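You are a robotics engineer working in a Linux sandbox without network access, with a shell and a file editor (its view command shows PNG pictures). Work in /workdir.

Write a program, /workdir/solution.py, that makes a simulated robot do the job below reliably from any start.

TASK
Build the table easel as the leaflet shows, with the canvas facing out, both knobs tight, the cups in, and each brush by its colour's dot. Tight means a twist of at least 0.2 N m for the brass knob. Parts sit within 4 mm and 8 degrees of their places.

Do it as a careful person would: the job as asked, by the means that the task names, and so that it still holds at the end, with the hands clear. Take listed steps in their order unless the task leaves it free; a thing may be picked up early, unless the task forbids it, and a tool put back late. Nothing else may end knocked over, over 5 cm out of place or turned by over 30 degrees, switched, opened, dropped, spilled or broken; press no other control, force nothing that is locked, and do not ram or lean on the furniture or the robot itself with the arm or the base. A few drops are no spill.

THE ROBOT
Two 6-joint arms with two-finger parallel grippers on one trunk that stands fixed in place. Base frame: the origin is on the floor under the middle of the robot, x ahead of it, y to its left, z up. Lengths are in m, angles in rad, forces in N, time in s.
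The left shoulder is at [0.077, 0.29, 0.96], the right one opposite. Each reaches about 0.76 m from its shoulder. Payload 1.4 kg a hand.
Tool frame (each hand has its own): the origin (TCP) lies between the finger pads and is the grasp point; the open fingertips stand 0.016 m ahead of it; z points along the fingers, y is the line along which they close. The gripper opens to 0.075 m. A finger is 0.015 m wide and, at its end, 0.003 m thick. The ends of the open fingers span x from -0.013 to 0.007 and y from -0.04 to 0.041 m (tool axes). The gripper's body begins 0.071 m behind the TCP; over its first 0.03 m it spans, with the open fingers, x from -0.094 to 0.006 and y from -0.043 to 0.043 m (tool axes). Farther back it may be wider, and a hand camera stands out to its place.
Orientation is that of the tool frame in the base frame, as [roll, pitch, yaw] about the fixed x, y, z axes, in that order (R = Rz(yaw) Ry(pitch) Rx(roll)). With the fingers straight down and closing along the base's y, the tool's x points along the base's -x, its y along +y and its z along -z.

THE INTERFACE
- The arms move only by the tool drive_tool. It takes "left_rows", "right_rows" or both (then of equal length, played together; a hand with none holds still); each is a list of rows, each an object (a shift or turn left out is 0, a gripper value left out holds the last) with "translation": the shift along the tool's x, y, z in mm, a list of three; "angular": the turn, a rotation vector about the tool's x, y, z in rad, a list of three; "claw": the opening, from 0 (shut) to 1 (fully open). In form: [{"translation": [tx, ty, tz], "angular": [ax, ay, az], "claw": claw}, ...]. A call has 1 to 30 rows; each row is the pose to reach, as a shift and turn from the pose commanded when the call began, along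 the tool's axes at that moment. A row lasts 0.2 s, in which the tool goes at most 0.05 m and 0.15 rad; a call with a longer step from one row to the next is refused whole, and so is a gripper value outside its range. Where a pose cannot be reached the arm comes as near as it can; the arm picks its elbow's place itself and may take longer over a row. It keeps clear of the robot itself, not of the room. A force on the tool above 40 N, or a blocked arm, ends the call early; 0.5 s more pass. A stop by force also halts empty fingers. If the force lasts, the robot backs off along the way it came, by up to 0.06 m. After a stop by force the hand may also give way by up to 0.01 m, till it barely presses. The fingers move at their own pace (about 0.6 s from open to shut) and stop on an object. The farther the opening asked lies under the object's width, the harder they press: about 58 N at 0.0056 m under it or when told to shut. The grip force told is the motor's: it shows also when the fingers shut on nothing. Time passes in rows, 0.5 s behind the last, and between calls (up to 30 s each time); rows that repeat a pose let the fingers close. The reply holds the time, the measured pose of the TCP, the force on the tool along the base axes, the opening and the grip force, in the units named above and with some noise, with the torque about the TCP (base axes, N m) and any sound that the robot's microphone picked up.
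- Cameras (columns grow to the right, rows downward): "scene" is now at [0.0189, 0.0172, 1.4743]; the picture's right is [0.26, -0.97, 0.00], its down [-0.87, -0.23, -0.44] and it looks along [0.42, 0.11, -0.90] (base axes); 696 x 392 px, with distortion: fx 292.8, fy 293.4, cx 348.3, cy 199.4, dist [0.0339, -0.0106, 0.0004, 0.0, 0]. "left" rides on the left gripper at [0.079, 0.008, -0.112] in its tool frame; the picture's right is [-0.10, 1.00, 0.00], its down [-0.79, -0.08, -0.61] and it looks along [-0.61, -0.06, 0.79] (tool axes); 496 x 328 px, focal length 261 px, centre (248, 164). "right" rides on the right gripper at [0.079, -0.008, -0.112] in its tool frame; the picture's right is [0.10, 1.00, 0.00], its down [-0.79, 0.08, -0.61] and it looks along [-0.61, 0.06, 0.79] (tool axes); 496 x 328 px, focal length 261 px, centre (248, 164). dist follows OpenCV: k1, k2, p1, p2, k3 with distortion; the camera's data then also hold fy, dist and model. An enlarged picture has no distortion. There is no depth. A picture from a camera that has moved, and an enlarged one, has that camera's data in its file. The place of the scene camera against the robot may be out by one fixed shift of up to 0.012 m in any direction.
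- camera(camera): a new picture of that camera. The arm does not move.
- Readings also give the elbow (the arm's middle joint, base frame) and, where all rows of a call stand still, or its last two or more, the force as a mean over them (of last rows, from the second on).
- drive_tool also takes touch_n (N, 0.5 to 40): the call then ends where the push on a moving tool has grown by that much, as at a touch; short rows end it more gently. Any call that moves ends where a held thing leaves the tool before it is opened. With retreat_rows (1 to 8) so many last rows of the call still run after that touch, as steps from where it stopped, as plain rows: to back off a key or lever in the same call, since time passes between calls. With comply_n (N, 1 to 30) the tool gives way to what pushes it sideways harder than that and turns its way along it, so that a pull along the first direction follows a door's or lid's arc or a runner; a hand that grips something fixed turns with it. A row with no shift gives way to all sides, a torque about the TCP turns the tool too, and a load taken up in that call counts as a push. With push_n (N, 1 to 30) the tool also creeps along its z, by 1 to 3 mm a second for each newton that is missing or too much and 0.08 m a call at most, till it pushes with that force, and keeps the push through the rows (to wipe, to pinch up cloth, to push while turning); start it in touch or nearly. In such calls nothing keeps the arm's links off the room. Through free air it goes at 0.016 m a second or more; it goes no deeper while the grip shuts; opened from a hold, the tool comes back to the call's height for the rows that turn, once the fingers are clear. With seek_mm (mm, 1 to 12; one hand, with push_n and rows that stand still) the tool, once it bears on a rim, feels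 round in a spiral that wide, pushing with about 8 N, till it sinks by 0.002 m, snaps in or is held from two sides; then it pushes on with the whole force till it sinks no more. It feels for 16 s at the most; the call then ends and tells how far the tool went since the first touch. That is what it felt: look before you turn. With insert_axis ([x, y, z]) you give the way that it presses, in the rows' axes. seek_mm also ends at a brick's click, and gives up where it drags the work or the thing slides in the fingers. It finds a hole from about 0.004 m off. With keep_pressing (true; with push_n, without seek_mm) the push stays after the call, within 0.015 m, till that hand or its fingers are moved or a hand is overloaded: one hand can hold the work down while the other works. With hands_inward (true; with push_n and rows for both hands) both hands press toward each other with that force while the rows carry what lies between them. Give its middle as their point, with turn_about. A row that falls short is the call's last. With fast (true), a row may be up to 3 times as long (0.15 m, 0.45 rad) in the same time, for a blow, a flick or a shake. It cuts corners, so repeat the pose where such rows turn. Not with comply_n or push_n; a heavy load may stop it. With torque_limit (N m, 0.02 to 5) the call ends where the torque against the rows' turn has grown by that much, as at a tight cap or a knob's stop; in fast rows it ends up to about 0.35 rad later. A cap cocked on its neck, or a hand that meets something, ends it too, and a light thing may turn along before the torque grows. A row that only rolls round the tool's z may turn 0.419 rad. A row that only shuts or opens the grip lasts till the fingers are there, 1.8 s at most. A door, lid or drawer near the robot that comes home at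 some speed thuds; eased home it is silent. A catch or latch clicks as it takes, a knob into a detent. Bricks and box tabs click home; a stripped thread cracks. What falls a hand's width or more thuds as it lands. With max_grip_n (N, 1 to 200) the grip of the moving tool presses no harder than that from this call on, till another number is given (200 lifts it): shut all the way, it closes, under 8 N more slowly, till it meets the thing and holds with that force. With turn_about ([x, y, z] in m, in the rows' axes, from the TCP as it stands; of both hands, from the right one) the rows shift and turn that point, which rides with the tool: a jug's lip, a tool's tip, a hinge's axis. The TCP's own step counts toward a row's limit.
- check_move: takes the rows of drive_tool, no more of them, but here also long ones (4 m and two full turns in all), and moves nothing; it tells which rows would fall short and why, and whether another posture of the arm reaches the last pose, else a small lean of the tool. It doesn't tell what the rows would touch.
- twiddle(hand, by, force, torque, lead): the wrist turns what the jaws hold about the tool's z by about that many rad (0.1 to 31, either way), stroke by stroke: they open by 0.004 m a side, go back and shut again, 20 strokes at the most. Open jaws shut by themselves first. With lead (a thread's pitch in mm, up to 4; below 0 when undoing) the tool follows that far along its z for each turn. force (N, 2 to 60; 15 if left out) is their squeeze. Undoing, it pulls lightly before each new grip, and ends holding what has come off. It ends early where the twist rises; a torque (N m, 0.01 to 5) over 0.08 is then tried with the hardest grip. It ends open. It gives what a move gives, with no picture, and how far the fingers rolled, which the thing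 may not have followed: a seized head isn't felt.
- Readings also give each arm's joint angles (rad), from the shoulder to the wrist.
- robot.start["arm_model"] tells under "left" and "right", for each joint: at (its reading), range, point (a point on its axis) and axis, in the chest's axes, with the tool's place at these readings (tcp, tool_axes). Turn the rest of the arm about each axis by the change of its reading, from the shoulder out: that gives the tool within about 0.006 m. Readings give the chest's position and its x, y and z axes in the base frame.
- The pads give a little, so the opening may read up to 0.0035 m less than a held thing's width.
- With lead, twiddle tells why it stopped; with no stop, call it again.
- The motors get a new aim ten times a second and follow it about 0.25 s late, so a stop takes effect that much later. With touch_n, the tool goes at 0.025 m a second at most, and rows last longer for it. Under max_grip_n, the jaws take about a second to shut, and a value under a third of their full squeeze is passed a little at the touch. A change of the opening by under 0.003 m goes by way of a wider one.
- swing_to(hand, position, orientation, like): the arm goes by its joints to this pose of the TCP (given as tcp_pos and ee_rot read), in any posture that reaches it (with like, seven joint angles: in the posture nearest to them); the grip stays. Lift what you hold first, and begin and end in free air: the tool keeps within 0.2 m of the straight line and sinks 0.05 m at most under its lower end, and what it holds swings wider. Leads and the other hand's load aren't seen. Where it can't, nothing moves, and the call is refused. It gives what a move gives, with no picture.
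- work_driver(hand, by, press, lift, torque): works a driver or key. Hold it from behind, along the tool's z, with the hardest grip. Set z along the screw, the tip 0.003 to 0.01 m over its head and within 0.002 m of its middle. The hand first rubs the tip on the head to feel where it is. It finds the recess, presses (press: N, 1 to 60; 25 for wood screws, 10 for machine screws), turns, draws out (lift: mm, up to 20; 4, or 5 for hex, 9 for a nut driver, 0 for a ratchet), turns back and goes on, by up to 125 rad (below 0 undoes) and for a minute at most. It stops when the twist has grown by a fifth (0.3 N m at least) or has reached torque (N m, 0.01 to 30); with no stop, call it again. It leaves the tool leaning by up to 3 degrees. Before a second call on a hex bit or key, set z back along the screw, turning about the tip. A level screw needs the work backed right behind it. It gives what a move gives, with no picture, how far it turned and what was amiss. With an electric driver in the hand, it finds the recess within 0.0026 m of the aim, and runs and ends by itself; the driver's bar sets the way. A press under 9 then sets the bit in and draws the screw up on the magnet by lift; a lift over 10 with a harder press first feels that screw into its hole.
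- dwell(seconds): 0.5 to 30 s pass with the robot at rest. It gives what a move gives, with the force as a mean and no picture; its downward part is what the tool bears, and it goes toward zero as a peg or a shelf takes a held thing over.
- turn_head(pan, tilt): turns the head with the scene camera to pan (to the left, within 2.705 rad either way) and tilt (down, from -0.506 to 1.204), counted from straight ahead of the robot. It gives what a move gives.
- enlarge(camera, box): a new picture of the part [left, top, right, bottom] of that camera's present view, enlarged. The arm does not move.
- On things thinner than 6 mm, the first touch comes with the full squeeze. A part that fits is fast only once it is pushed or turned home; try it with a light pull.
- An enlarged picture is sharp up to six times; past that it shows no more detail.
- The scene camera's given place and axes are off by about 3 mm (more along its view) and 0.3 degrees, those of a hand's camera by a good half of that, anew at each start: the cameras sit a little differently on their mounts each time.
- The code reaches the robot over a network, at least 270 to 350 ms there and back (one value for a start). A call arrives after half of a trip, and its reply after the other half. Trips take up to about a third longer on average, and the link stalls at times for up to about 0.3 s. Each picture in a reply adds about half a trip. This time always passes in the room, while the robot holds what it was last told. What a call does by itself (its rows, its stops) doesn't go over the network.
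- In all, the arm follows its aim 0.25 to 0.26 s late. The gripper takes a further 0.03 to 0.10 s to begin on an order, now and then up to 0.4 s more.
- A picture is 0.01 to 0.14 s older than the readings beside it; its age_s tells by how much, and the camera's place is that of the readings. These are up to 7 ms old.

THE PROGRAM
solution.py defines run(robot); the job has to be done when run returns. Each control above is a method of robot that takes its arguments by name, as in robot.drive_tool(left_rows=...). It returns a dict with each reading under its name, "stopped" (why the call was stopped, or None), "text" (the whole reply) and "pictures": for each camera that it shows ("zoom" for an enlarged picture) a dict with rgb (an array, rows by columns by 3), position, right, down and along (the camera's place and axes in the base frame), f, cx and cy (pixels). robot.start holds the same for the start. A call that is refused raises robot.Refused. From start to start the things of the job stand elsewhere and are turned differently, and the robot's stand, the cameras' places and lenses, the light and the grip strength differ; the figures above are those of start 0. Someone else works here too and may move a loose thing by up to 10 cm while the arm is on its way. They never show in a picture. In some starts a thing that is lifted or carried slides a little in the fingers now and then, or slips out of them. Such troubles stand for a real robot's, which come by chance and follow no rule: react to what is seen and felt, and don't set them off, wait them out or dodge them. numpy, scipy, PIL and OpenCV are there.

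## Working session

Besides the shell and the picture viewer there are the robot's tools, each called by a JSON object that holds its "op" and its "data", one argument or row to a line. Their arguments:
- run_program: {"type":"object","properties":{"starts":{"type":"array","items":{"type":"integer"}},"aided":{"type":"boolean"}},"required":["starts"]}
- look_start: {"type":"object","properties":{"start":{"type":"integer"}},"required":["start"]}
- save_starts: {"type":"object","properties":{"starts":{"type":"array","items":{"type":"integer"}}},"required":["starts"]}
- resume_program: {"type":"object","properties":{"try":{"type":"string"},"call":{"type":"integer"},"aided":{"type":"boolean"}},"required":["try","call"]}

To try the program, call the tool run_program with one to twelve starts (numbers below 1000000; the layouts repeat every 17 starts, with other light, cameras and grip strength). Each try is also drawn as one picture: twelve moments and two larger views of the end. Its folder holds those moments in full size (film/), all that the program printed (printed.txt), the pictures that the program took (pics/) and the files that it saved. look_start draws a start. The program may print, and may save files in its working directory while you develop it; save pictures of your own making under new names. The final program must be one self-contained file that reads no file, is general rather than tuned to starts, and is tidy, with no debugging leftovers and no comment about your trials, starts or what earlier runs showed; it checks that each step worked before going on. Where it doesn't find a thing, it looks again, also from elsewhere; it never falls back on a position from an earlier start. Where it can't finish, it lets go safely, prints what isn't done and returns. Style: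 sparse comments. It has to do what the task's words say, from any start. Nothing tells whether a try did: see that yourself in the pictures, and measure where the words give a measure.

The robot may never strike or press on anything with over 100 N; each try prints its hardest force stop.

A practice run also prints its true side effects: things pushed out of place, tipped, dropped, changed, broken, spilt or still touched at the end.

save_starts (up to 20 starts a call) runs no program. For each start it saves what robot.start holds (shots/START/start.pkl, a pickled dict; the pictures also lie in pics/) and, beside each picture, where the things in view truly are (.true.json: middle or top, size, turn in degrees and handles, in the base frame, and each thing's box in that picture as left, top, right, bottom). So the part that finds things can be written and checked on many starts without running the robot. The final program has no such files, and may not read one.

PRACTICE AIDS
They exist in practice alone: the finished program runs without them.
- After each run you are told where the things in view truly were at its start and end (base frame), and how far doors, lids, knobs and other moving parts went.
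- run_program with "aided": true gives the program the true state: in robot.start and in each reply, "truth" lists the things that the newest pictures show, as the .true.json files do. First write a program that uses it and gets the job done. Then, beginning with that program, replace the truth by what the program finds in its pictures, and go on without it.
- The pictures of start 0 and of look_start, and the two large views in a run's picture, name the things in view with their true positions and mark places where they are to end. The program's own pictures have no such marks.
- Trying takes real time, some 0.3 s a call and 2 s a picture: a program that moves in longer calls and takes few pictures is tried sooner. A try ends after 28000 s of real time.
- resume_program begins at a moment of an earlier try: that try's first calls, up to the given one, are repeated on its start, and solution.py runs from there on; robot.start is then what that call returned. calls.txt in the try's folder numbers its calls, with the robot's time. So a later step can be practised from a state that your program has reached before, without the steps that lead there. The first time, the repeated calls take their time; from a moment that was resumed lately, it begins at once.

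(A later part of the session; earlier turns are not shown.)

```bash
cd /workdir; cat src/i_hand.py
```

```text
from h_plan import *  #dev


# ---------------------------------------------------------------- handling a part

class Handler(Planner):
    def approach(self, thing, arm, G, jaws, offset, fast=True):
        """Brings the open fingers round a part, guided by the hand's camera. A loose part may have gone."""
        self.park(self.other(arm))
        self.travel(arm, shifted(thing.T @ G, offset), jaws)
        for share in (1, 0.6, 0.6):
            if share < 1:
                arm.glide([shifted(thing.T @ G, offset * share)])
            before = inv(arm.H) @ thing.T @ G
            thing.blur(spread((1.5, 1.5, 0.3), (0.005, 0.005, 0.02)))
            view = arm.picture()
            seen = self.look([view], thing, 0.6)
            if not (seen or fast):
                was, close = thing.T, self.head.picture(apply(thing.T, thing.shape.points))
                above = self.reconsider(thing, [view, close]) or self.follow(thing, [close], least=0.55)
                if not above and False in (seen, above):
                    thing.forget()
                if thing.place is None or norm(gap(thing.T, was) / np.repeat([10 * MM, 0.15], 3)) > 1:
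                    raise Setback('it does not lie as it did')
            if seen and norm(gap(inv(arm.H) @ thing.T @ G, before)[:3]) < 2.5 * MM:
                break
        arm.reach([shifted(thing.T @ G, offset * share) for share in (0.6, 0.3, 0.16, 0.08, 0.03, 0)])

    def seize(self, plan):
        thing, arm, G = plan.thing, plan.arm, plan.turn @ plan.grasp.G
        self.approach(thing, arm, G, *plan.approach, thing.fitted or plan.seat.engages(thing))
        x, _, z, _, turn, _ = gap(inv(thing.T @ G) @ arm.H, np.eye(4))
        arm.set_jaws(0)
        note('gripped', arm.width / MM, plan.grasp.width / MM, arm.grip, arm.force)  #dev
        if abs(arm.width - plan.grasp.width + MM) > (4 if thing.kind in BARS else 2) * MM:
            arm.set_jaws(plan.approach[0])
            arm.glide([shifted(arm.H, plan.approach[1])], 0.008)
            if not thing.fitted:
                thing.forget()
            raise Setback('the grasp missed')
        thing.put(inv(plan.grasp.G @ pose([x, 0, z], rot(EY * turn))), spread((1.5, 0.6, 1.5), (0.015, 0.05, 0.015)), arm)

    def lift(self, plan):
        arm, low = plan.arm, plan.arm.H
        high = shifted(low, EZ * 0.035)
        for _ in range(2):
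            arm.glide([high], 0.006)
            note('  lift', gap(arm.H, high) / MM)  #dev
            if arm.H[2, 3] > high[2, 3] - 0.011:
                return
            arm.glide([nudged(low, np.append(rot(EZ * k)[0] * 3 + EZ * 3 * k, EZ * 30 * math.sin(k)) * MM) for k in range(14)])
        arm.glide([low], 0.006)
        self.let_go(plan)
        raise Setback('it is stuck')

    def watch(self, thing, spot, loose=1.0):
        """Measures a held part against the easel with all cameras that see it."""
        views = [thing.arm.picture(), self.head.picture([spot, thing.middle], max(thing.shape.high[1], 0.03))]
        if not self.other(thing.arm).parked:
            views.append(self.other(thing.arm).picture(spot, 0.065))
        thing.blur(spread((0.3, 0.15, 0.3), (0.004, 0.008, 0.004)) * loose ** 2)
        if self.look(views, thing) is False:
            thing.blur(spread((6, 1, 6), (0.08, 0.2, 0.08)))
            if self.follow(thing, views, 5000) is False:
                raise Setback('it is not seen in the hand')

    def rub(self, plan, marks, radii=0.0, forces=0.0, wiggle=0.0, bias=np.zeros(6)):
        """Takes the held part along its way, circling and wiggling so that it does not catch."""
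        thing, arm, seat, aims = plan.thing, plan.arm, plan.seat, []
        axes = swing(EZ, seat.axis())
        rows = np.column_stack(np.broadcast_arrays(marks, radii, forces, wiggle))
        for k, (d, radius, force, sway) in enumerate([*rows, rows[-1] * [1, 0, 1, 0]]):
            shift = axes @ rot(EZ * 1.1 * k)[:, 0] * radius * MM
            turn = axes @ [0.5 * math.sin(0.9 * k), 0.5 * math.cos(0.9 * k), math.sin(0.55 * k)] * sway * DEG
            T = nudged(seat.short(d) @ plan.twin, bias + np.append(shift, turn))
            aims.append(arm.command(T @ inv(thing.place), axes[:, 2] * force, T[:3, 3]))
        arm.play(aims, 0.02, pressing=True)
        note('  rub', d, force, 'left', seat.left(thing), self.astray(plan) / MM, 'F', arm.force, 'lag', arm.lag / MM)  #dev
        return seat.left(thing)

    def astray(self, plan):
        return gap(plan.thing.T, plan.seat.short(plan.seat.left(plan.thing)) @ plan.twin)

    def relax(self, plan, force):
        arm = plan.arm
        arm.play([arm.command(arm.H, plan.seat.axis() * force, plan.thing.T[:3, 3], moving=False)] * 2, 0.015)
        note('  relax', plan.seat.left(plan.thing), self.astray(plan) / MM, 'F', arm.force, 'lag', arm.lag / MM)  #dev

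    def tool(self, plan, d):
        return plan.seat.short(d) @ plan.twin @ inv(plan.thing.place)

    def deliver(self, plan):
        arm = plan.arm
        self.park(self.other(arm))
        self.look([arm.picture()], plan.thing)
        self.travel(arm, self.tool(plan, plan.seat.depth + 16))
        self.size_up(plan)
        H = self.tool(plan, plan.seat.depth)
        if norm(gap(arm.tool(arm.chain.within_reach(arm.joints(H))), H)[:3]) > 15 * MM and plan.seat.forces:
            raise Setback('it has turned too far in the fingers')
        (self.insert if plan.seat.forces else self.lower)(plan)

    def size_up(self, plan):
        """Finds out just how the held part stands to its place, if need be with the other hand's camera."""
        thing, arm, seat, watcher = plan.thing, plan.arm, plan.seat, self.other(plan.arm)
        mouth = seat.short(seat.depth)[:3, 3]
        self.watch(thing, mouth, 3)
        for _ in range(2 if seat.forces else 0):
            rates = swing(EZ, seat.axis())[:, :2].T @ thing.rates()[:3]
            doubt = math.sqrt(np.linalg.eigvalsh(rates @ self.belief.cov @ rates.T).max())
            note('  doubt', doubt / MM)  #dev
            busy = arm.body(arm.joints(self.tool(plan, 0)), 0.04)
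            unlike = None if watcher.parked else watcher.camera[:3, 3]
            if doubt < (1.8 if thing.kind in BARS else 0.8) * MM or not self.view_from_hand(watcher, mouth, busy, unlike):
                break
            self.look([watcher.picture()], thing)
            self.look([watcher.picture(mouth, 0.065)], thing)

    def press_on(self, plan, until, forces):
        """Works the part along its way, harder each time that it gets no farther."""
        seat, stride, forces = plan.seat, 4, list(forces)
        left = seat.left(plan.thing)
        while forces and left > until:
            guided = left < min(seat.depth - 7, seat.snug)
            count = max(12, int(stride / 2.5))
            marks = np.linspace(left - 1, max(left - stride, seat.stop - 3), count)
            bias = self.astray(plan) * guided * 0.7
            gain = left - self.rub(plan, marks, 1, np.linspace(0.3, 3, count).clip(0, 1) * forces[0], seat.wiggle, bias)
            left, stride = left - gain, np.clip(4 + 2 * gain, 4, 50)
            if gain < 1.5:
                forces.pop(0)
        return left

    def insert(self, plan):
        thing, arm, seat, pushes = plan.thing, plan.arm, plan.seat, 0
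        for attempt, radius in enumerate((1.5, 2.5, 1.5, 4, 2.5, 1.5)):
            entered = seat.engages(thing)
            if not entered:
                if attempt in (2, 4):
                    arm.glide([self.tool(plan, seat.depth + 8)], 0.008)
                    self.size_up(plan)
                arm.reach([self.tool(plan, seat.depth + 5)])
                self.watch(thing, thing.T[:3, 3])
                note('  hover', seat.left(thing), self.astray(plan) / MM)  #dev
                self.rub(plan, np.linspace(seat.depth + 3, seat.depth - 5, 12), radius, np.linspace(-1, 1, 12).clip(0))
                entered = self.press_on(plan, seat.caught - 2.5, (2, 4)) < seat.caught
            if entered:
                self.press_on(plan, seat.stop or -3, np.array(seat.forces) + 2 * min(pushes, 2))
                pushes += 1
            self.relax(plan, 0.7)
            arm.unsettle(6)
            self.watch(thing, thing.T[:3, 3], 2)
            note('  in?', entered, seat.left(thing), self.astray(plan) / MM)  #dev
            if seat.has(thing, seat.stop + 1.5 + 0.7 * max(pushes, 1), 7, 10):
                return
        raise Setback('it does not go in')

    def lower(self, plan):
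        self.rub(plan, np.linspace(30, -1, 20), np.linspace(1.5, 0, 20), np.linspace(-2, 0.7, 20).clip(0))
        self.relax(plan, 0.4)

    def back_off(self, arm, thing):
        _, jaws, offset = self.way_out(arm, arm.H, arm.width, self.obstacles(arm, thing), True)
        arm.set_jaws(jaws)
        arm.glide([shifted(arm.H, offset)], 0.008)

    def let_go(self, plan):
        thing = plan.thing
        if plan.arm.width > 3 * MM:
            thing.put(thing.T, spread((1.2, 1.2, 2), 0.025), about=thing.T[:3, 3])
        else:
            thing.forget()
        self.back_off(plan.arm, thing)

    def move(self, plan):
        """Carries out a plan. After a setback the part is put back, if it is still in the hand."""
        thing, arm = plan.thing, plan.arm
        self.seize(plan)
        racked = thing.kind in SLOTS and thing.T[2, 2] > 0.9
        origin = Seat(lying(thing.T).short, 18, (2,) if racked else (), 1.5)
        try:
            if plan.seat.engages(thing):
                plan.twin = plan.seat.twin(thing)
                self.insert(plan)
            else:
                self.lift(plan)
                self.deliver(plan)
        except Setback:
            arm.rest()
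            if arm.held and arm.width > 3 * MM and not plan.seat.engages(thing):
                plan.seat, plan.twin = origin, np.eye(4)
                self.deliver(plan)
            raise
        finally:
            if arm.held:
                self.let_go(plan)
        views = [arm.picture(), self.head.picture(apply(thing.T, thing.shape.points))]
        if self.look(views, thing) is False:
            thing.blur(spread(5, 0.1))
            if not self.follow(thing, views, 5000):
                thing.forget()
                raise Setback('it did not stay')
        note('RESULT', thing.kind, gap(thing.T, plan.seat.short(0) @ plan.twin) / MM)  #dev

    def draw_board(self, distance):
        """Draws the board toward the robot by the base, which bears on its stops."""
        start, back = self.base.T, self.kit[:3, 0]
        seat = Seat(lambda d: shifted(start, back * (d - distance) * MM), distance, range(5, 22), snug=-9)
        plan = self.plan([self.base], [seat])
        self.seize(plan)
        try:
            self.press_on(plan, 2, seat.forces)
            self.relax(plan, 0.0)
        finally:
            nearer = np.append(back * (distance - seat.left(self.base)) * MM, np.zeros(3))
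            self.head.correct(nearer)
            for arm in self.arms:
                arm.correct(np.outer(np.arange(8) == 6, nearer))
            self.base.put(start, spread((0.6, 0.6, 0.05), (0, 0, 0.004)))
            self.back_off(plan.arm, self.base)

    def widest_sweep(self, knob):
        """The arm, its grasp and the headings (degrees, rising) through which it can turn a knob."""
        options = []
        for arm, tilt in itertools.product(self.arms, range(30, 66, 5)):
            G, obstacles = Grasp((4, 0, 9.5), 0, tilt, 25.8, dip=6.8).G, self.obstacles(arm, knob)

            def free(yaw):
                q = arm.joints(knob.T @ spin(EZ, yaw) @ G)
                return arm.slack(q) > 0.11 and self.room(arm, q, 0.038, obstacles, 0.002) > -MM

            for ok, run in itertools.groupby(range(-147, 148, 7), free):
                yaws = sorted(sorted(run, key=lambda yaw: abs(yaw + 20 * arm.side))[:20])
                if ok and len(yaws) > 5:
                    far = norm(knob.T[:3, 3] - arm.chain.shoulder)
                    options.append((abs(tilt - 45) / 4 - len(yaws) + 10 * far, arm, G, yaws))
        if not options:
            raise Setback('it cannot be turned')
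        return min(options, key=lambda option: option[0])[1:]

    def tighten(self, knob, post):
        """Screws a knob down in long strokes. Once it is snug, short ones must keep meeting the full twist."""
        def height():
            return apply(inv(post.T), knob.T[:3, 3])[2] / MM - RAIL_TOP

        def square_up(sunk=0.0):
            R = swing(EZ, post.T[:3, 2]) @ self.kit[:3, :3]
            knob.put(pose(knob.T[:3, 3] - R[:, 2] * sunk * MM, R), spread(0.5, 0.01))

        def tools(start, end):
            return [knob.T @ spin(EZ, yaw) @ G for yaw in np.linspace(start, end, int(abs(end - start) / 7) + 2)]

        square_up()
        arm, G, sweep = self.widest_sweep(knob)
        middle = now = sweep[len(sweep) // 2]
        snug, firm = height() < 1, 0
        note('SWEEP', arm.name, G[:3, 2] * 10, sweep[0], sweep[-1])  #dev
        self.approach(knob, arm, spin(EZ, now) @ G, 0.04, unit(EZ - tools(now, now)[0][:3, 2]) * 0.04)
        try:
            for stroke in range(int(360 * (THREAD + 6) / np.ptp(sweep)) + 6):
                start, end = (middle + 7, middle - 14) if snug else (sweep[-1], sweep[0])
                arm.reach(tools(now, start), 2 * MM)
                arm.set_jaws(0)
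                held, twist, stopped = abs(arm.width - 0.025) < 2 * MM, 0.0, None
                if held:
                    aims = [arm.command(H, -1.2 * EZ, knob.T[:3, 3]) for H in tools(start, end)]
                    limit = TIGHT if snug else TIGHT / 2
                    stopped = arm.send(arm.rows(aims, 0.02), torque_limit=limit)
                    twist = limit if stopped and 'torque' in stopped else arm.torque[2] - 0.05
                    now = min(sweep, key=lambda yaw: norm(gap(arm.H, tools(yaw, yaw)[0])[3:]))
                    square_up(np.clip(height(), 0, max(start - now, 0) / 360))
                note(' stroke', stroke, held, 'now', now, 'twist', twist, 'snug', snug, 'T', arm.torque * 10, 'w', arm.width / MM, arm.grip, 'height', height())  #dev
                snug, firm = bool(stopped) or twist > TIGHT / 2, firm + 1 if twist >= TIGHT else 0
                arm.set_jaws(0.038)
                if snug or stroke % 3 == 2 or not held:
                    knob.blur(spread(0.5 if held else 3, 0.01))
                    if self.look([arm.picture()], knob) is False and self.confirm(knob, self.head) is False:
                        raise Setback('it is not seen on its stud')
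                    square_up()
                if not held:
                    raise Setback('the fingers missed it')
                if firm >= (2 if height() < 1.8 else 5):
                    return
            raise Setback('it does not come tight')
        finally:
            self.back_off(arm, knob)
```

```bash
cd /workdir; cat src/j_job.py
```

```text
from i_hand import *  #dev


# ---------------------------------------------------------------- the job

class Job(Handler):
    def survey(self):
        for arm in self.arms:
            arm.swing_to(self.parking(arm))
            arm.parked = True
        for pan, tilt in ((0.1, 1.0), (0.5, 0.9), (-0.4, 0.9), (0.0, 0.7)):
            if self.find_kit(self.head.turn(pan, tilt)):
                break
        else:
            raise Setback('the board with the base was not found')
        views = self.overviews()
        for thing in self.things[1:]:
            self.find(thing, views[1::-1] + views[2:] if thing.kind in BARS else views, verify=lambda t: t.kind not in SLOTS)
        self.brush_holes = self.read_dots()
        for arm in self.arms:
            self.carry_out('a first look', lambda: self.calibrate(arm))

    def calibrate(self, arm):
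        """Learns how an arm and its camera truly stand, from its fingers and two views of the board."""
        for x, y, z, yaw, tilt in ((-0.2, 0.3, 0.25, 0.0, 0.15), (-0.17, 0.38, 0.16, -0.5, 0.35)):
            place = apply(self.kit, [x, y * arm.side, z])
            place[0] = max(place[0], 0.29)
            self.travel(arm, pose(place, tool_axes(yaw * arm.side, tilt)), OPENING)
            view = arm.picture()
            fit = self.weigh([view], arm.fingers)
            self.belief.learn(fit)
            note('fingers', fit.count, fit.match, arm.errors[7] / MM)  #dev
            self.look([view])
        self.park(arm)
        return True

    def read_dots(self):
        """For each colour, the hole that has its dot."""
        dots = apply(self.base.T, np.array([(DOT_X, y, BASE_TOP) for _, y in BRUSH_HOLES]) * MM)
        view = self.head.picture(dots)
        self.orient(view)
        rgb = np.median(view.rgb[view.pixels(view.project(dots[:, None] + circle(12) * 2 * MM))], axis=1) * self.head.gains
        hues = cv2.cvtColor(rgb[None].astype(np.float32), cv2.COLOR_RGB2HSV)[0, :, 0]
        order = min(itertools.permutations(BRUSH_COLOURS),
                    key=lambda colours: norm(wrap((hues - [np.mean(PAINTS[c][0]) for c in colours]) * DEG)))
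        note('dots', hues, order)  #dev
        return dict(zip(order, BRUSH_HOLES))

    def second_look(self, thing):
        """Checks from another side, with a hand's camera, that a strayed part is there and how it lies."""
        for arm in sorted(self.arms, key=lambda arm: norm(arm.chain.shoulder - thing.middle)):
            if self.view_from_hand(arm, thing.middle, unlike=None if arm.parked else arm.camera[:3, 3], dips=(40, 50, 65, 80)):
                self.orient(arm.picture(), [thing])
                views = [eye.picture(apply(thing.T, thing.shape.points)) for eye in (arm, self.head)]
                seen = self.reconsider(thing, views) or self.follow(thing, views, least=0.55)
                [keep_view(self, view) for view in views], check(self, thing, 2)  #dev
                self.park(arm)
                return seen
        return True

    def seek(self, things, hints=(), needed=False):
        """Looks for parts from above; for a needed one also with the hands' cameras, all round the board."""
        for arm in self.arms:
            self.park(arm)
        views = self.overviews()
        if any([self.find(thing, views, hints, self.second_look) for thing in things]) or not needed:
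            return
        for x, y in itertools.product((-0.12, 0.06), (-0.12, 0.12, -0.3, 0.3, -0.5, 0.5)):
            arm = self.arms[y < 0]
            self.park(self.other(arm))
            if self.view_from_hand(arm, apply(self.kit, [x, y, 0.03]), distances=(0.3, 0.36), dips=(45, 55, 65, 80)):
                view = arm.picture()
                self.look([view])
                if self.find(things[0], [view], hints) and self.second_look(things[0]):
                    return
                things[0].forget()
        raise Setback('it was not found')

    # Where the parts belong

    def nearest(self, kind, y):
        fitted = [t for t in self.things if t.kind == kind and t.fitted]
        return min(fitted, key=lambda t: norm(t.T[:3, 3] - apply(self.base.T, EY * y * MM)))

    def across(self, z):
        """The frame midway between the uprights, z mm above their feet."""
        a, b = (apply(self.nearest('upright', y).T, EZ * z * MM) for y in POSTS)
        return pose((a + b) / 2, rot(EZ * (heading(a - b) - math.pi / 2)))

    def hole_seats(self, x, y, depth=WELL_DEPTH, forces=(3, 5)):
        return [Seat(lambda d: self.base.T @ at_mm(x, y, BASE_TOP - depth + d), depth, forces, 2.5)]

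    def peg_seats(self, y):
        def short(d):
            T = self.nearest('upright', y).T
            T = T @ spin(EZ, 180 * (T[:3, 0] @ self.kit[:3, 0] < 0))
            return T @ at_mm(-7 - d, 0, PEG_HOLE) @ spin(EY, 90)
        seat = Seat(short, 28, (3, 5), 2.5)
        return [seat, seat.stretch(seat.start, 14, 2.4)]

    def bar_seats(self, z):
        """Over the thin studs a bar may lean toward the robot, which lets the arm reach farther."""
        def leaning(most):
            def short(d):
                lean = np.interp(z + d, (175, 195, 212), (0, min(most, 5), most)) * np.clip(d / 15, 0, 1)
                return self.across(z + d + 6) @ spin(EY, -lean) @ at_mm(z=-6)
            return Seat(short, STUD_TIP - z, (1, 2, 4), 1.0, most / 15, 183 - z)
        return [leaning(most) for most in (0, 8, 15)]

    def canvas_seats(self):
        def leaning(most):
            def short(d):
                return self.across(LEDGE_AT + 11.8 + d) @ at_mm(-14.8) @ spin(EY, -np.interp(d, (0, 12), (most / 3, most)))
            return Seat(short, 11.8, (1,), 0.5, most / 10, -9)
        return [leaning(most) for most in (3, 7, 11)]

    def knob_seats(self, y, start=RAIL_TOP + THREAD):
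        return [Seat(lambda d: self.nearest('upright', y).T @ at_mm(z=start + d), STUD_TIP - start, (1,), 1.0)]

    # The steps

    def steps(self):
        """The leaflet's steps, each a name and an action that tells whether the step is done."""
        def fit(name, kind, seats, *where):
            return name, lambda: self.fit(kind, seats(*where))

        def tighten(y):
            self.keep_up()
            knob = self.nearest('knob', y)
            self.tighten(knob, self.nearest('upright', y))
            knob.seats = self.knob_seats(y, RAIL_TOP)
            return True

        sides = list(zip(('left ', 'right '), POSTS, CUP_HOLES))
        return [
            ('board within reach', self.bring_near),
            *[fit(side + 'upright', 'upright', self.hole_seats, 0, y, MORTISE_DEPTH, (3, 6, 9)) for side, y, _ in sides],
            fit('brace', 'brace', self.bar_seats, MORTISE_DEPTH),
            *[fit(side + 'peg', 'peg', self.peg_seats, y) for side, y, _ in sides],
            fit('ledge', 'ledge', self.bar_seats, LEDGE_AT),
            fit('canvas', 'canvas', self.canvas_seats),
            fit('clamp', 'clamp', self.bar_seats, LEDGE_AT + 111.6),
            fit('top rail', 'rail', self.bar_seats, SHOULDER),
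            *[step for side, y, _ in sides for step in (
                fit(side + 'knob', 'knob', self.knob_seats, y), (side + 'knob tight', lambda y=y: tighten(y)))],
            *[fit(side + 'cup', 'cup', self.hole_seats, *hole) for side, _, hole in sides],
            *[fit(colour + ' brush', colour, lambda c: self.hole_seats(*self.brush_holes[c]), colour) for colour in BRUSH_COLOURS],
            ('last look', self.inspect)]

    def bring_near(self):
        """Draws a far board a little nearer, once no part lies in its way."""
        distance = np.mean([(inv(arm.mount) @ self.kit)[0, 3] for arm in self.arms])
        note('distance', distance / MM)  #dev
        if distance < 0.548:
            return True
        self.keep_up()
        missing = [t for t in self.things if t.place is None]
        if missing:
            self.seek(missing)
        outlines = {t: apply(inv(self.kit) @ t.T, t.shape.points)[:, :2] for t in self.known()}
        off_mat = [t for t, X in outlines.items() if MAT.outside(X, 2).max() > 8 * MM]
        for thing in off_mat:
            if MAT.outside(outlines[thing] + [0.06, 0], 2).min() < 5 * MM:
                spots = [seat for seat, in self.stages(thing) if abs(seat.short(0)[2, 2] - thing.T[2, 2]) < 0.5]
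                spots.sort(key=lambda seat: seat.cost + 3 * norm(seat.short(0)[:3, 3] - thing.middle))
                self.move(self.plan([thing], spots[:12]))
                return False
        try:
            self.draw_board(min(42, (distance - 0.52) / MM))
        finally:
            self.keep_up()
            for thing in off_mat:
                thing.forget()
            self.seek(off_mat)
        return True

    def fit(self, kind, seats):
        """Makes one move with a part of that kind. True once one is home."""
        def loose():
            return [t for t in self.known() if t.kind == kind and not t.fitted]

        gone = self.keep_up()
        if gone and loose():
            self.seek(gone)
        missing = [t for t in self.things if t.kind == kind and t.place is None]
        if missing:
            self.seek(missing, [seats[0].short(d) for d in np.arange(0, seats[0].depth, 4)], not loose())
        if not any(seats[0].has(thing) for thing in loose()):
            begun = [t for t in loose() if seats[0].engages(t)]
            rest = [seat.stretch(seat.left(t), 0) for t in begun for seat in seats]
            plan = self.plan(begun or loose(), rest or seats)
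            note('PLAN', plan.arm.name, plan.cost, plan.grasp.G[:3, 3] / MM, 'z', (plan.seat.short(0) @ plan.twin @ plan.grasp.G)[:3, 2] * 10, 'jaws', plan.approach[0] / MM, 'seat', plan.seat.cost, plan.seat.stop if plan.seat.forces else 'STAGE')  #dev
            self.mishaps.append(plan)
            self.move(plan)
            self.mishaps.pop()
        for thing in loose():
            if seats[0].has(thing):
                thing.fitted, thing.seats, self.mishaps = True, seats, []
                if kind == 'upright':
                    thing.put(pose(seats[0].short(0)[:3, 3], thing.T[:3, :3]), spread(3, 0.012))
                return True
        return False

    def looks_right(self, thing, view):
        seat = thing.seats[0]
        thing.blur(spread(0.7, 0.01))
        if self.follow(thing, [view]) is not False and seat.has(thing, 4, 4, 8):
            return True
        thing.put(seat.short(0) @ seat.twin(thing), spread(2, 0.02))
        return self.confirm(thing, self.head) is not False and seat.has(thing, 4, 6, 8)

    def inspect(self):
        """Looks over the finished easel. A cup or brush that is no longer home is put back."""
        for arm in self.arms:
            self.park(arm)
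        self.keep_up()
        view = self.head.picture(np.vstack([apply(t.T, t.shape.points) for t in self.things if t.fitted]), 0.01)
        self.orient(view)
        for thing in self.things[1:]:
            if thing.fitted and self.looks_right(thing, view):
                continue
            note('AMISS', thing.kind)  #dev
            if thing.kind not in ('cup', *BRUSH_COLOURS):
                print('The %s does not look right.' % thing.kind)
                continue
            if thing.fitted:
                thing.fitted = False
                thing.forget()
            if not self.fit(thing.kind, thing.seats):
                return False
        return True

    def carry_out(self, name, action):
        for _ in range(12):
            try:
                if action():
                    return True
            except (Setback, self.robot.Refused) as trouble:
                print('%s: %s' % (name, trouble))
                note('SETBACK', name, trouble)  #dev
        return False

    def withdraw(self):
        for arm in self.arms:
            self.carry_out('hands clear', lambda: self.park(arm) or True)


def run(robot):
    job = Job(robot)
    steps = job.steps()
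    try:
        job.survey()
        while steps and job.carry_out(*steps[0]):
            steps.pop(0)
        job.withdraw()
    except (Setback, robot.Refused) as trouble:
        print(trouble)
    print('Not done: ' + ', '.join(name for name, _ in steps) if steps else 'The easel is built.')
```

```bash
cd /workdir; cat src/g_world.py
```

```text
from f_robot import *  #dev


# ---------------------------------------------------------------- finding and following the parts

PARTS = ('canvas', 'ledge', 'clamp', 'rail', *BRUSH_COLOURS, 'upright', 'upright', 'brace',
         'cup', 'cup', 'knob', 'knob', 'peg', 'peg')
RESTS = {  # the ways in which a part can lie, as turns about its y; the usual ones come first
    'canvas': ([0], [90]), 'ledge': ([0], [-90, 90, 164]), 'clamp': ([9.4, 0], [-90, 90, 180]),
    'rail': ([0], [90]), 'brace': ([0], [90]), 'upright': ([0], [90]), 'peg': ([90], [0]),
    'cup': ([0], [90, 180]), 'knob': ([0], [90, 180]), **{colour: ([0], [90]) for colour in BRUSH_COLOURS}}

SLOTS = {  # where the racks hold parts upright
    'upright': [(0, -190), (70, -190)], 'canvas': [(80, -325)],
    **{colour: [(5, y) for y in (-255, -300, -345, -390)] for colour in BRUSH_COLOURS}}


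def resting(kind, degrees):
    """A part's pose on the plane z = 0, its middle over the origin."""
    T = spin(EY, degrees)
    X = apply(T, SHAPES[kind].points)
    return shifted(T, -np.array([*(X.min(0) + X.max(0))[:2] / 2, X[:, 2].min()]))


class World:
    def __init__(self, robot):
        self.robot, self.belief = robot, Belief()
        self.head = Head(robot, self.belief)
        self.arms = [Arm(robot, name, self.belief) for name in ('left', 'right')]
        self.things = [Thing(kind, self.belief) for kind in ('base', *PARTS)]
        self.base, self.kit = self.things[0], None
        self.base.fitted = True
        self.rng, self.mishaps = np.random.default_rng(0), []

    def known(self):
        return [t for t in self.things if t.place is not None]

    def other(self, arm):
        return self.arms[arm is self.arms[0]]

    def blockers(self, eye, but=None):
        """What hides things from an eye: that which stands in the room, and that which rides with it."""
        room = [(s, self.kit, -0.3 * MM) for s in PROPS + RACKS if s is not but]
        room += [(t.shape, t.T, (-0.3 if t is self.base else 0.3) * MM) for t in self.known() if t is not but and t.arm is not eye]
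        riders = [(t.shape, t.T, 1.5 * MM) for t in self.known() if t is not but and t.arm is eye]
        for arm in self.arms:
            body = arm.body(arm.q, arm.width)
            fingers = [(f.shape, f.T, 1.2 * MM) for f in arm.fingers if f is not but]
            if arm is eye:
                riders += fingers + [(PALM, arm.H, 3 * MM)]
            else:
                room += fingers + [(s, T, 4 * MM) for s, T in body[:4]]
        return room, [(s, inv(eye.camera) @ T, grow) for s, T, grow in riders]

    def weigh(self, views, things, fixtures=(), tries=1500):
        """Fits things, and the cameras along with them, to the views."""
        owners = list(dict.fromkeys(v.eye for v in views)) + things
        L, gain = self.belief.whiten(np.vstack([o.rates() for o in owners]))
        rows = dict(zip(owners, L.reshape(-1, 6, len(L))))
        sights = []
        for v in views:
            sights += [Sight(v, t.shape, t.T, rows[t], rows[v.eye], *self.blockers(v.eye, t), t) for t in things]
            sights += [Sight(v, s, self.kit, 0 * L[:6], rows[v.eye], *self.blockers(v.eye, s)) for s in fixtures]
        fit = Fit(sights, tries)
        fit.gain = gain
        return fit

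    def in_view(self, view, shape, T):
        middle = apply(T, shape.middle)
        depth = (middle - view.T[:3, 3]) @ view.T[:3, 2]
        if depth < shape.radius:
            return depth > -shape.radius
        return view.inside(view.project(middle), -1.3 * shape.radius / depth * view.f)

    def orient(self, view, but=()):
        """Places a camera by the board and the well known parts; parts that are not where they were get doubted."""
        marks = [t for t in self.known() if not t.arm and t not in but and t.doubt() < 1.5 * MM
                 and self.in_view(view, t.shape, t.T)]
        fixtures = [s for s in PROPS + RACKS if self.in_view(view, s, self.kit)] + [MAT]
        for tries in (1500, 6000):
            fit = self.weigh([view], marks, fixtures, tries)
            before = view.T  #dev
            good = fit.count >= 40 and fit.match > 0.5 + 12 / fit.count
            if good or fit.count < 150:
                break
            if view.eye is not self.head and tries == 1500:
                view.eye.unsettle(25)
        if not good:
            note('orient FAILED' if fit.count >= 40 else '  orient none', view.eye.name, fit.count, fit.match)  #dev
            return False
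        self.belief.learn(fit)
        note('  orient', view.eye.name, fit.count, fit.match, fit.x @ fit.x, gap(view.T, before) / MM)  #dev
        for s in fit.sights:
            if s.thing and len(s.match) > 25 and s.match.mean() < 0.35:
                note('doubt', s.thing.kind, len(s.match), s.match.mean())  #dev
                s.thing.blur(spread(2, 0.03))
        self.balance(view)
        return True

    def balance(self, view):
        grid = itertools.product(np.linspace(MAT.low[0], MAT.high[0], 22)[1:-1], np.linspace(-0.4, 0.4, 60), [0])
        X = apply(self.kit, list(grid))
        X = X[Sight(view, MAT, self.kit, None, None, *self.blockers(view.eye)).shown(X, view.T)]
        if len(X) > 200:
            view.eye.gains = MAT_COLOUR / np.median(view.rgb[view.pixels(view.project(X))], axis=0)

    def follow(self, thing, views, tries=1500, least=0.5):
        """Refines a part's pose. True if it was seen, False if it is not there, None if the views do not tell."""
        views = [v for v in views if self.in_view(v, thing.shape, thing.T)]
        if not views:
            return None
        fit = self.weigh(views, [thing], tries=tries)
        before = thing.T  #dev
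        if fit.count < 16:
            return None
        spare = fit.match - least - fit.x @ fit.x / 150 - max(0, 0.5 - fit.colour()) / 2
        seen = bool(spare > 0) if abs(spare) > 2 / fit.count else None
        if seen:
            self.belief.learn(fit)
        note('  follow' if seen else 'follow FAILED' if seen is False else 'follow UNSURE', thing.kind, *[f'{s.view.eye.name[0]}{len(s.match)}:{s.match.sum() / max(len(s.match), 1):.2f}/{getattr(s, "b", 0):.1f}' for s in fit.sights], 'col', fit.colour(), 'x2', fit.x @ fit.x, gap(thing.T, before) / MM)  #dev
        return seen

    def reconsider(self, thing, views):
        """Whether views from two sides show the part clearly better at another height, or leaning on something."""
        cov, least = self.belief.cov.copy(), max(self.weigh(views, [thing]).match, 0.55)
        size, axes = thing.shape.high - thing.shape.low, np.kron(np.eye(2), thing.T[:3, :3])
        thing.blur(axes @ spread(8, np.minimum(0.01 / np.sqrt(size @ size - size ** 2), 0.3)) @ axes.T)
        if self.follow(thing, views, 6000, least):
            note('RECONSIDERED', thing.kind, least)  #dev
            return True
        self.belief.cov = cov
        return False

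    def slid(self, thing, views):
        """Whether the views show clearly that a part has slid along its length."""
        cov, place = self.belief.cov.copy(), thing.place
        best, least = None, max(self.weigh(views, [thing]).evidence(), 0) + 5
        thing.loosen(2)
        for mm in (-20, -16, -12, -8, -4, 4, 8, 12, 16):
            thing.place = place @ at_mm(z=mm)
            evidence = self.weigh(views, [thing], tries=500).evidence() - (mm / 10) ** 2
            if evidence > least:
                note('SLID', thing.kind, evidence - least, mm)  #dev
                best, least = thing.place, evidence
        self.belief.cov, thing.place = cov, place if best is None else best
        if best is not None:
            thing.loosen(4)
        return best is not None

    def settle(self, thing):
        """A loose part that seems to sink into the mat, or to hover just over it, rests on it."""
        foot = min(apply(inv(self.kit) @ thing.T, thing.shape.points), key=lambda point: point[2])
        if -4 * MM < foot[2] < 2.5 * MM and MAT.outside(foot[:2], 2) < -2 * MM and not thing.fitted:
            rates = lever(apply(self.kit, foot) - thing.T[:3, 3]) @ thing.rates()
            self.belief.observe(rates[2], -foot[2], 0.15 * MM)
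            note('  settle', thing.kind, foot[2] / MM)  #dev

    def look(self, views, thing=None, least=0.5):
        """Takes in new views. Tells whether the given part was seen in them."""
        for view in views:
            self.orient(view, [thing])
        if thing and thing.arm and thing.kind in RODS:
            self.slid(thing, views)
        seen = self.follow(thing, views, least=least) if thing else None
        for other in self.known():
            if other is not thing and not other.arm and other.doubt() > 1.5 * MM:
                self.follow(other, views, 500)
        for view in views:  #dev
            keep_view(self, view)  #dev
        check(self, thing, len(views))  #dev
        return seen

    def find_kit(self, view):
        """Finds the green mat and fits the board's outlines to the picture."""
        hsv = cv2.cvtColor(cv2.GaussianBlur(view.rgb.astype(np.float32), (0, 0), 1.2), cv2.COLOR_RGB2HSV)
        best = None
        for hues in ((62, 172), (100, 200), (48, 120)):
            mask = cv2.morphologyEx(cv2.inRange(hsv, (hues[0], 0.08, 50), (hues[1], 0.34, 220)),
                                    cv2.MORPH_OPEN, np.ones((3, 3)))
            _, labels, stats, _ = cv2.connectedComponentsWithStats(mask)
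            for label in np.flatnonzero(stats[1:, cv2.CC_STAT_AREA] > 3000) + 1:
                eye = view.T[:3, 3]
                flat = view.on_level(np.argwhere(labels == label)[:, ::-1], eye[2] - 1) - eye
                a, b, c, _ = cv2.boxPoints(cv2.minAreaRect(flat[:, :2].astype(np.float32)))
                short, long = sorted((a - b, c - b), key=norm)
                middle = eye + np.array([*(a + c) / 2, -1]) * (MAT.high[1] - MAT.low[1]) / norm(long)
                for turn in (0, math.pi):
                    kit = pose(middle, rot(EZ * (heading(short) + turn))) @ pose(-EX * MAT.middle[0])
                    moves = np.diag([0.015, 0.015, 0.015, 0, 0, 0.03])
                    fit = Fit([Sight(view, s, kit, moves, 0 * moves) for s in [MAT, self.base.shape] + RACKS], 4000)
                    if best is None or fit.match > best[0]:
                        best = fit.match, nudged(kit, moves @ fit.x)
            if best and best[0] > 0.55:
                note('kit', best[0], best[1][:3, 3] / MM, heading(best[1][:3, 0]) / DEG)  #dev
                self.kit = best[1]
                self.base.put(self.kit, spread((0.3, 0.3, 0.05), (0, 0, 0.002)))
                self.balance(view)
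                return True
        return False

    def likely_poses(self, thing, view, rests):
        """Poses on the table at which the part's outline and colour fit a view, the best first."""
        shape, eye = thing.shape, view.T[:3, 3]
        paint = shape.paints[0]
        mask = view.painted(paint).astype(np.uint8)
        lookalikes = [(t.shape, t.T) for t in self.known() if paint in t.shape.paints or t.kind == 'canvas']
        for s, T in lookalikes:
            for corners in s.corners:
                if ((apply(T, corners) - eye) @ view.T[:3, 2]).min() > 0.03:
                    cv2.fillConvexPoly(mask, cv2.convexHull(view.project(apply(T, corners)).astype(np.int32)), 0)
        near = cv2.blur(mask.astype(np.float32), (int(0.012 * view.f / (eye[2] - self.kit[2, 3])) + 1,) * 2) > 0.15
        grid = np.stack(np.meshgrid(np.arange(-0.3, 0.24, 0.003), np.arange(-0.62, 0.66, 0.003), [0.0]), -1)
        grid = apply(self.kit, grid.reshape(-1, 3))
        found, still = [], np.zeros((6, 1))
        for degrees in rests:
            rest = resting(thing.kind, degrees)
            heart = apply(rest, shape.spots[shape.paints == paint, :3].mean(0))
            rest = shifted(rest, -heart * [1, 1, 0])
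            uv = view.project(grid + EZ * heart[2])
            places = grid[view.inside(uv) & near[view.pixels(uv)]]
            cells, members = np.unique((places[:, :2] / 0.12).round(), axis=0, return_inverse=True)
            reach = np.linalg.norm(apply(rest, shape.points)[:, :2], axis=1).max()
            turns = 1 if thing.kind in ROUND and degrees != 90 else 4 * int(np.clip(reach / 0.004, 4, 18))
            for cell, yaw in itertools.product(range(len(cells)), np.arange(turns) * 360 / turns):
                here, lie = places[members.ravel() == cell], pose(R=self.kit[:3, :3]) @ spin(EZ, yaw) @ rest
                scale = view.f / norm(here.mean(0) - eye)
                sight = Sight(view, shape, shifted(lie, here.mean(0)), still, still)
                sight.prepare(np.zeros(1), shape.radius * scale / 6)
                if len(sight.X) > 15:
                    v, u = view.pixels(view.project(sight.X + (here - here.mean(0))[:, None]))
                    score = (1 / (1 + (view.distances()[way_of(sight.normal), v, u] / (0.002 * scale)) ** 2)).mean(1)
                    found += [(score[k], shifted(lie, here[k])) for k in np.argsort(-score)[:12:3]]
        chosen = []
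        for score, T in sorted(found, key=lambda f: -f[0])[:400]:
            if score > 0.4 and len(chosen) < 10 and all(
                    norm(apply(T, shape.middle) - apply(U, shape.middle)) > 0.008 or norm(gap(T, U)[3:]) > 0.6 for U in chosen):
                chosen.append(T)
        return [self.set_down(thing, T, eye) for T in chosen]

    def set_down(self, thing, T, eye):
        """Slides a pose along the line of sight onto the lowest level at which the part has room."""
        racked = T[2, 2] > 0.9 and thing.shape.high[2] > 0.09
        below = [(s, self.kit) for s in [MAT] + ([] if racked else [self.base.shape] + PROPS + RACKS)]
        ray = apply(T, thing.shape.middle) - eye
        foot = apply(T, thing.shape.points)[:, 2].min() - self.kit[2, 3]
        for level in (-MAT_THICK, 0, REST_HEIGHT + thing.shape.low[2] / MM, REST_HEIGHT, 19, BASE_TOP):
            lower = shifted(T, ray * (level * MM - foot) / ray[2])
            if clearance([(thing.shape, shifted(lower, EZ * up)) for up in (0, 0.005, 0.01)], below, 0) > -2 * MM:
                break
        return lower

    def best_pose(self, thing, poses, view):
        """Fits the part from each pose; gives the poses that are borne out, the best first."""
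        fits = []
        for T in poses:
            self.suppose(thing, T)
            fit = self.weigh([view], [thing], tries=400)
            T = nudged(T, fit.sights[0].moves @ fit.x)
            others = [(t.shape, t.T) for t in self.known()[1:] if t is not thing] + [(LEAFLET, self.kit)]
            if fit.count > 15 and fit.evidence() > 0 and any(
                    clearance([(thing.shape, shifted(T, EZ * up))], others, 0) > -4 * MM for up in (0, 6 * MM)):
                fits.append((fit.evidence(), T))
        thing.place = None
        return [T for _, T in sorted(fits, key=lambda f: -f[0])]

    def suppose(self, thing, T):
        lean = 0.04 if thing.kind == 'cup' else min(0.2, 0.004 / thing.shape.radius)
        thing.put(T, spread(3, np.array([lean, lean, 0.12])))

    def confirm(self, thing, eye):
        close = eye.picture(apply(thing.T, thing.shape.points))
        seen = self.follow(thing, [close], least=0.55)
        keep_view(self, close)  #dev
        return seen

    def find_at(self, thing, views, poses):
        """Looks for a part at some given poses, as in its rack."""
        taken, fits = [t.middle for t in self.known() if t is not thing], []
        for T in poses:
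            thing.put(T, spread(1, 0.015))
            shown = [v for v in views if self.in_view(v, thing.shape, T)]
            if shown and all(norm(thing.middle - middle) > 0.012 for middle in taken):
                fit = self.weigh(shown, [thing], tries=300)
                if fit.count > 15 and fit.match > 0.5 and fit.colour() > 0.5:
                    fits.append((fit.evidence(), T))
        for _, T in sorted(fits, key=lambda f: -f[0])[:2]:
            thing.put(T, spread(1, 0.015))
            if self.confirm(thing, views[0].eye):
                return True
        thing.forget()
        return False

    def find(self, thing, views, hints=(), verify=lambda thing: True):
        """Looks for a part all over the views, and confirms it in an enlarged picture."""
        if self.find_at(thing, views, [self.kit @ at_mm(*slot) for slot in SLOTS.get(thing.kind, ())] + list(hints)):
            return True
        for rests in RESTS[thing.kind]:
            for view in views:
                poses = self.best_pose(thing, self.likely_poses(thing, view, rests), view)
                for _ in range(2):
                    if not poses:
                        break
                    middle = apply(poses[0], thing.shape.middle)
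                    close = view.eye.picture(apply(poses[0], thing.shape.points))
                    here = [norm(apply(T, thing.shape.middle) - middle) < 0.02 for T in poses]
                    for T in self.best_pose(thing, itertools.compress(poses, here), close)[:1]:
                        self.suppose(thing, T)
                        if self.follow(thing, [close]) and verify(thing):
                            keep_view(self, close)  #dev
                            return True
                    thing.place = None
                    poses = [T for T, done in zip(poses, here) if not done]
        return False

    def keep_up(self):
        """Looks from above whether board, easel or loose parts have moved. Gives the parts that are gone."""
        robot = [(self.head.block, self.head.camera[:3, 3])] + [(arm.mount_block, arm.chain.shoulder) for arm in self.arms]
        easel = [(t.block, t.T[:3, 3]) for t in self.known() if t.fitted]
        view = self.head.picture(apply(self.kit, [*MAT.points, (0, 0, 0.25)]), 0.02)
        for members, seen in ((robot, lambda: self.orient(view, self.things)), (easel, lambda: self.follow(self.base, [view]))):
            for shift in (0.4, 6, 30):
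                self.belief.jolt(members, self.kit[:3, 3], spread((shift, shift, 0), (0, 0, shift / 300)))
                if seen() is not False:
                    break
        for thing in self.known()[1:]:
            thing.blur(spread(0.15, 0.003))
        self.look([view])
        gone = []
        for thing in self.known():
            if not thing.fitted and self.in_view(view, thing.shape, thing.T):
                fit = self.weigh([view], [thing], tries=0)
                if fit.count > 8 and (fit.match < 0.5 or fit.colour() < 0.4):
                    note('suspect', thing.kind, fit.count, fit.match, fit.colour())  #dev
                    thing.blur(spread(2, 0.04))
                    if self.confirm(thing, self.head) is False:
                        thing.forget()
                        gone.append(thing)
        return gone

    def overviews(self):
        """Three enlarged pictures that cover the table round the mat."""
        views = []
        for y in (-0.33, 0.35, 0.0):
            corners = [(x, y + dy, z) for x, z in ((-0.25, 0), (0.1, 0.2)) for dy in (-0.22, 0.22)]
            views.append(self.head.picture(apply(self.kit, corners), 0.0))
            self.orient(views[-1])
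        return views
```

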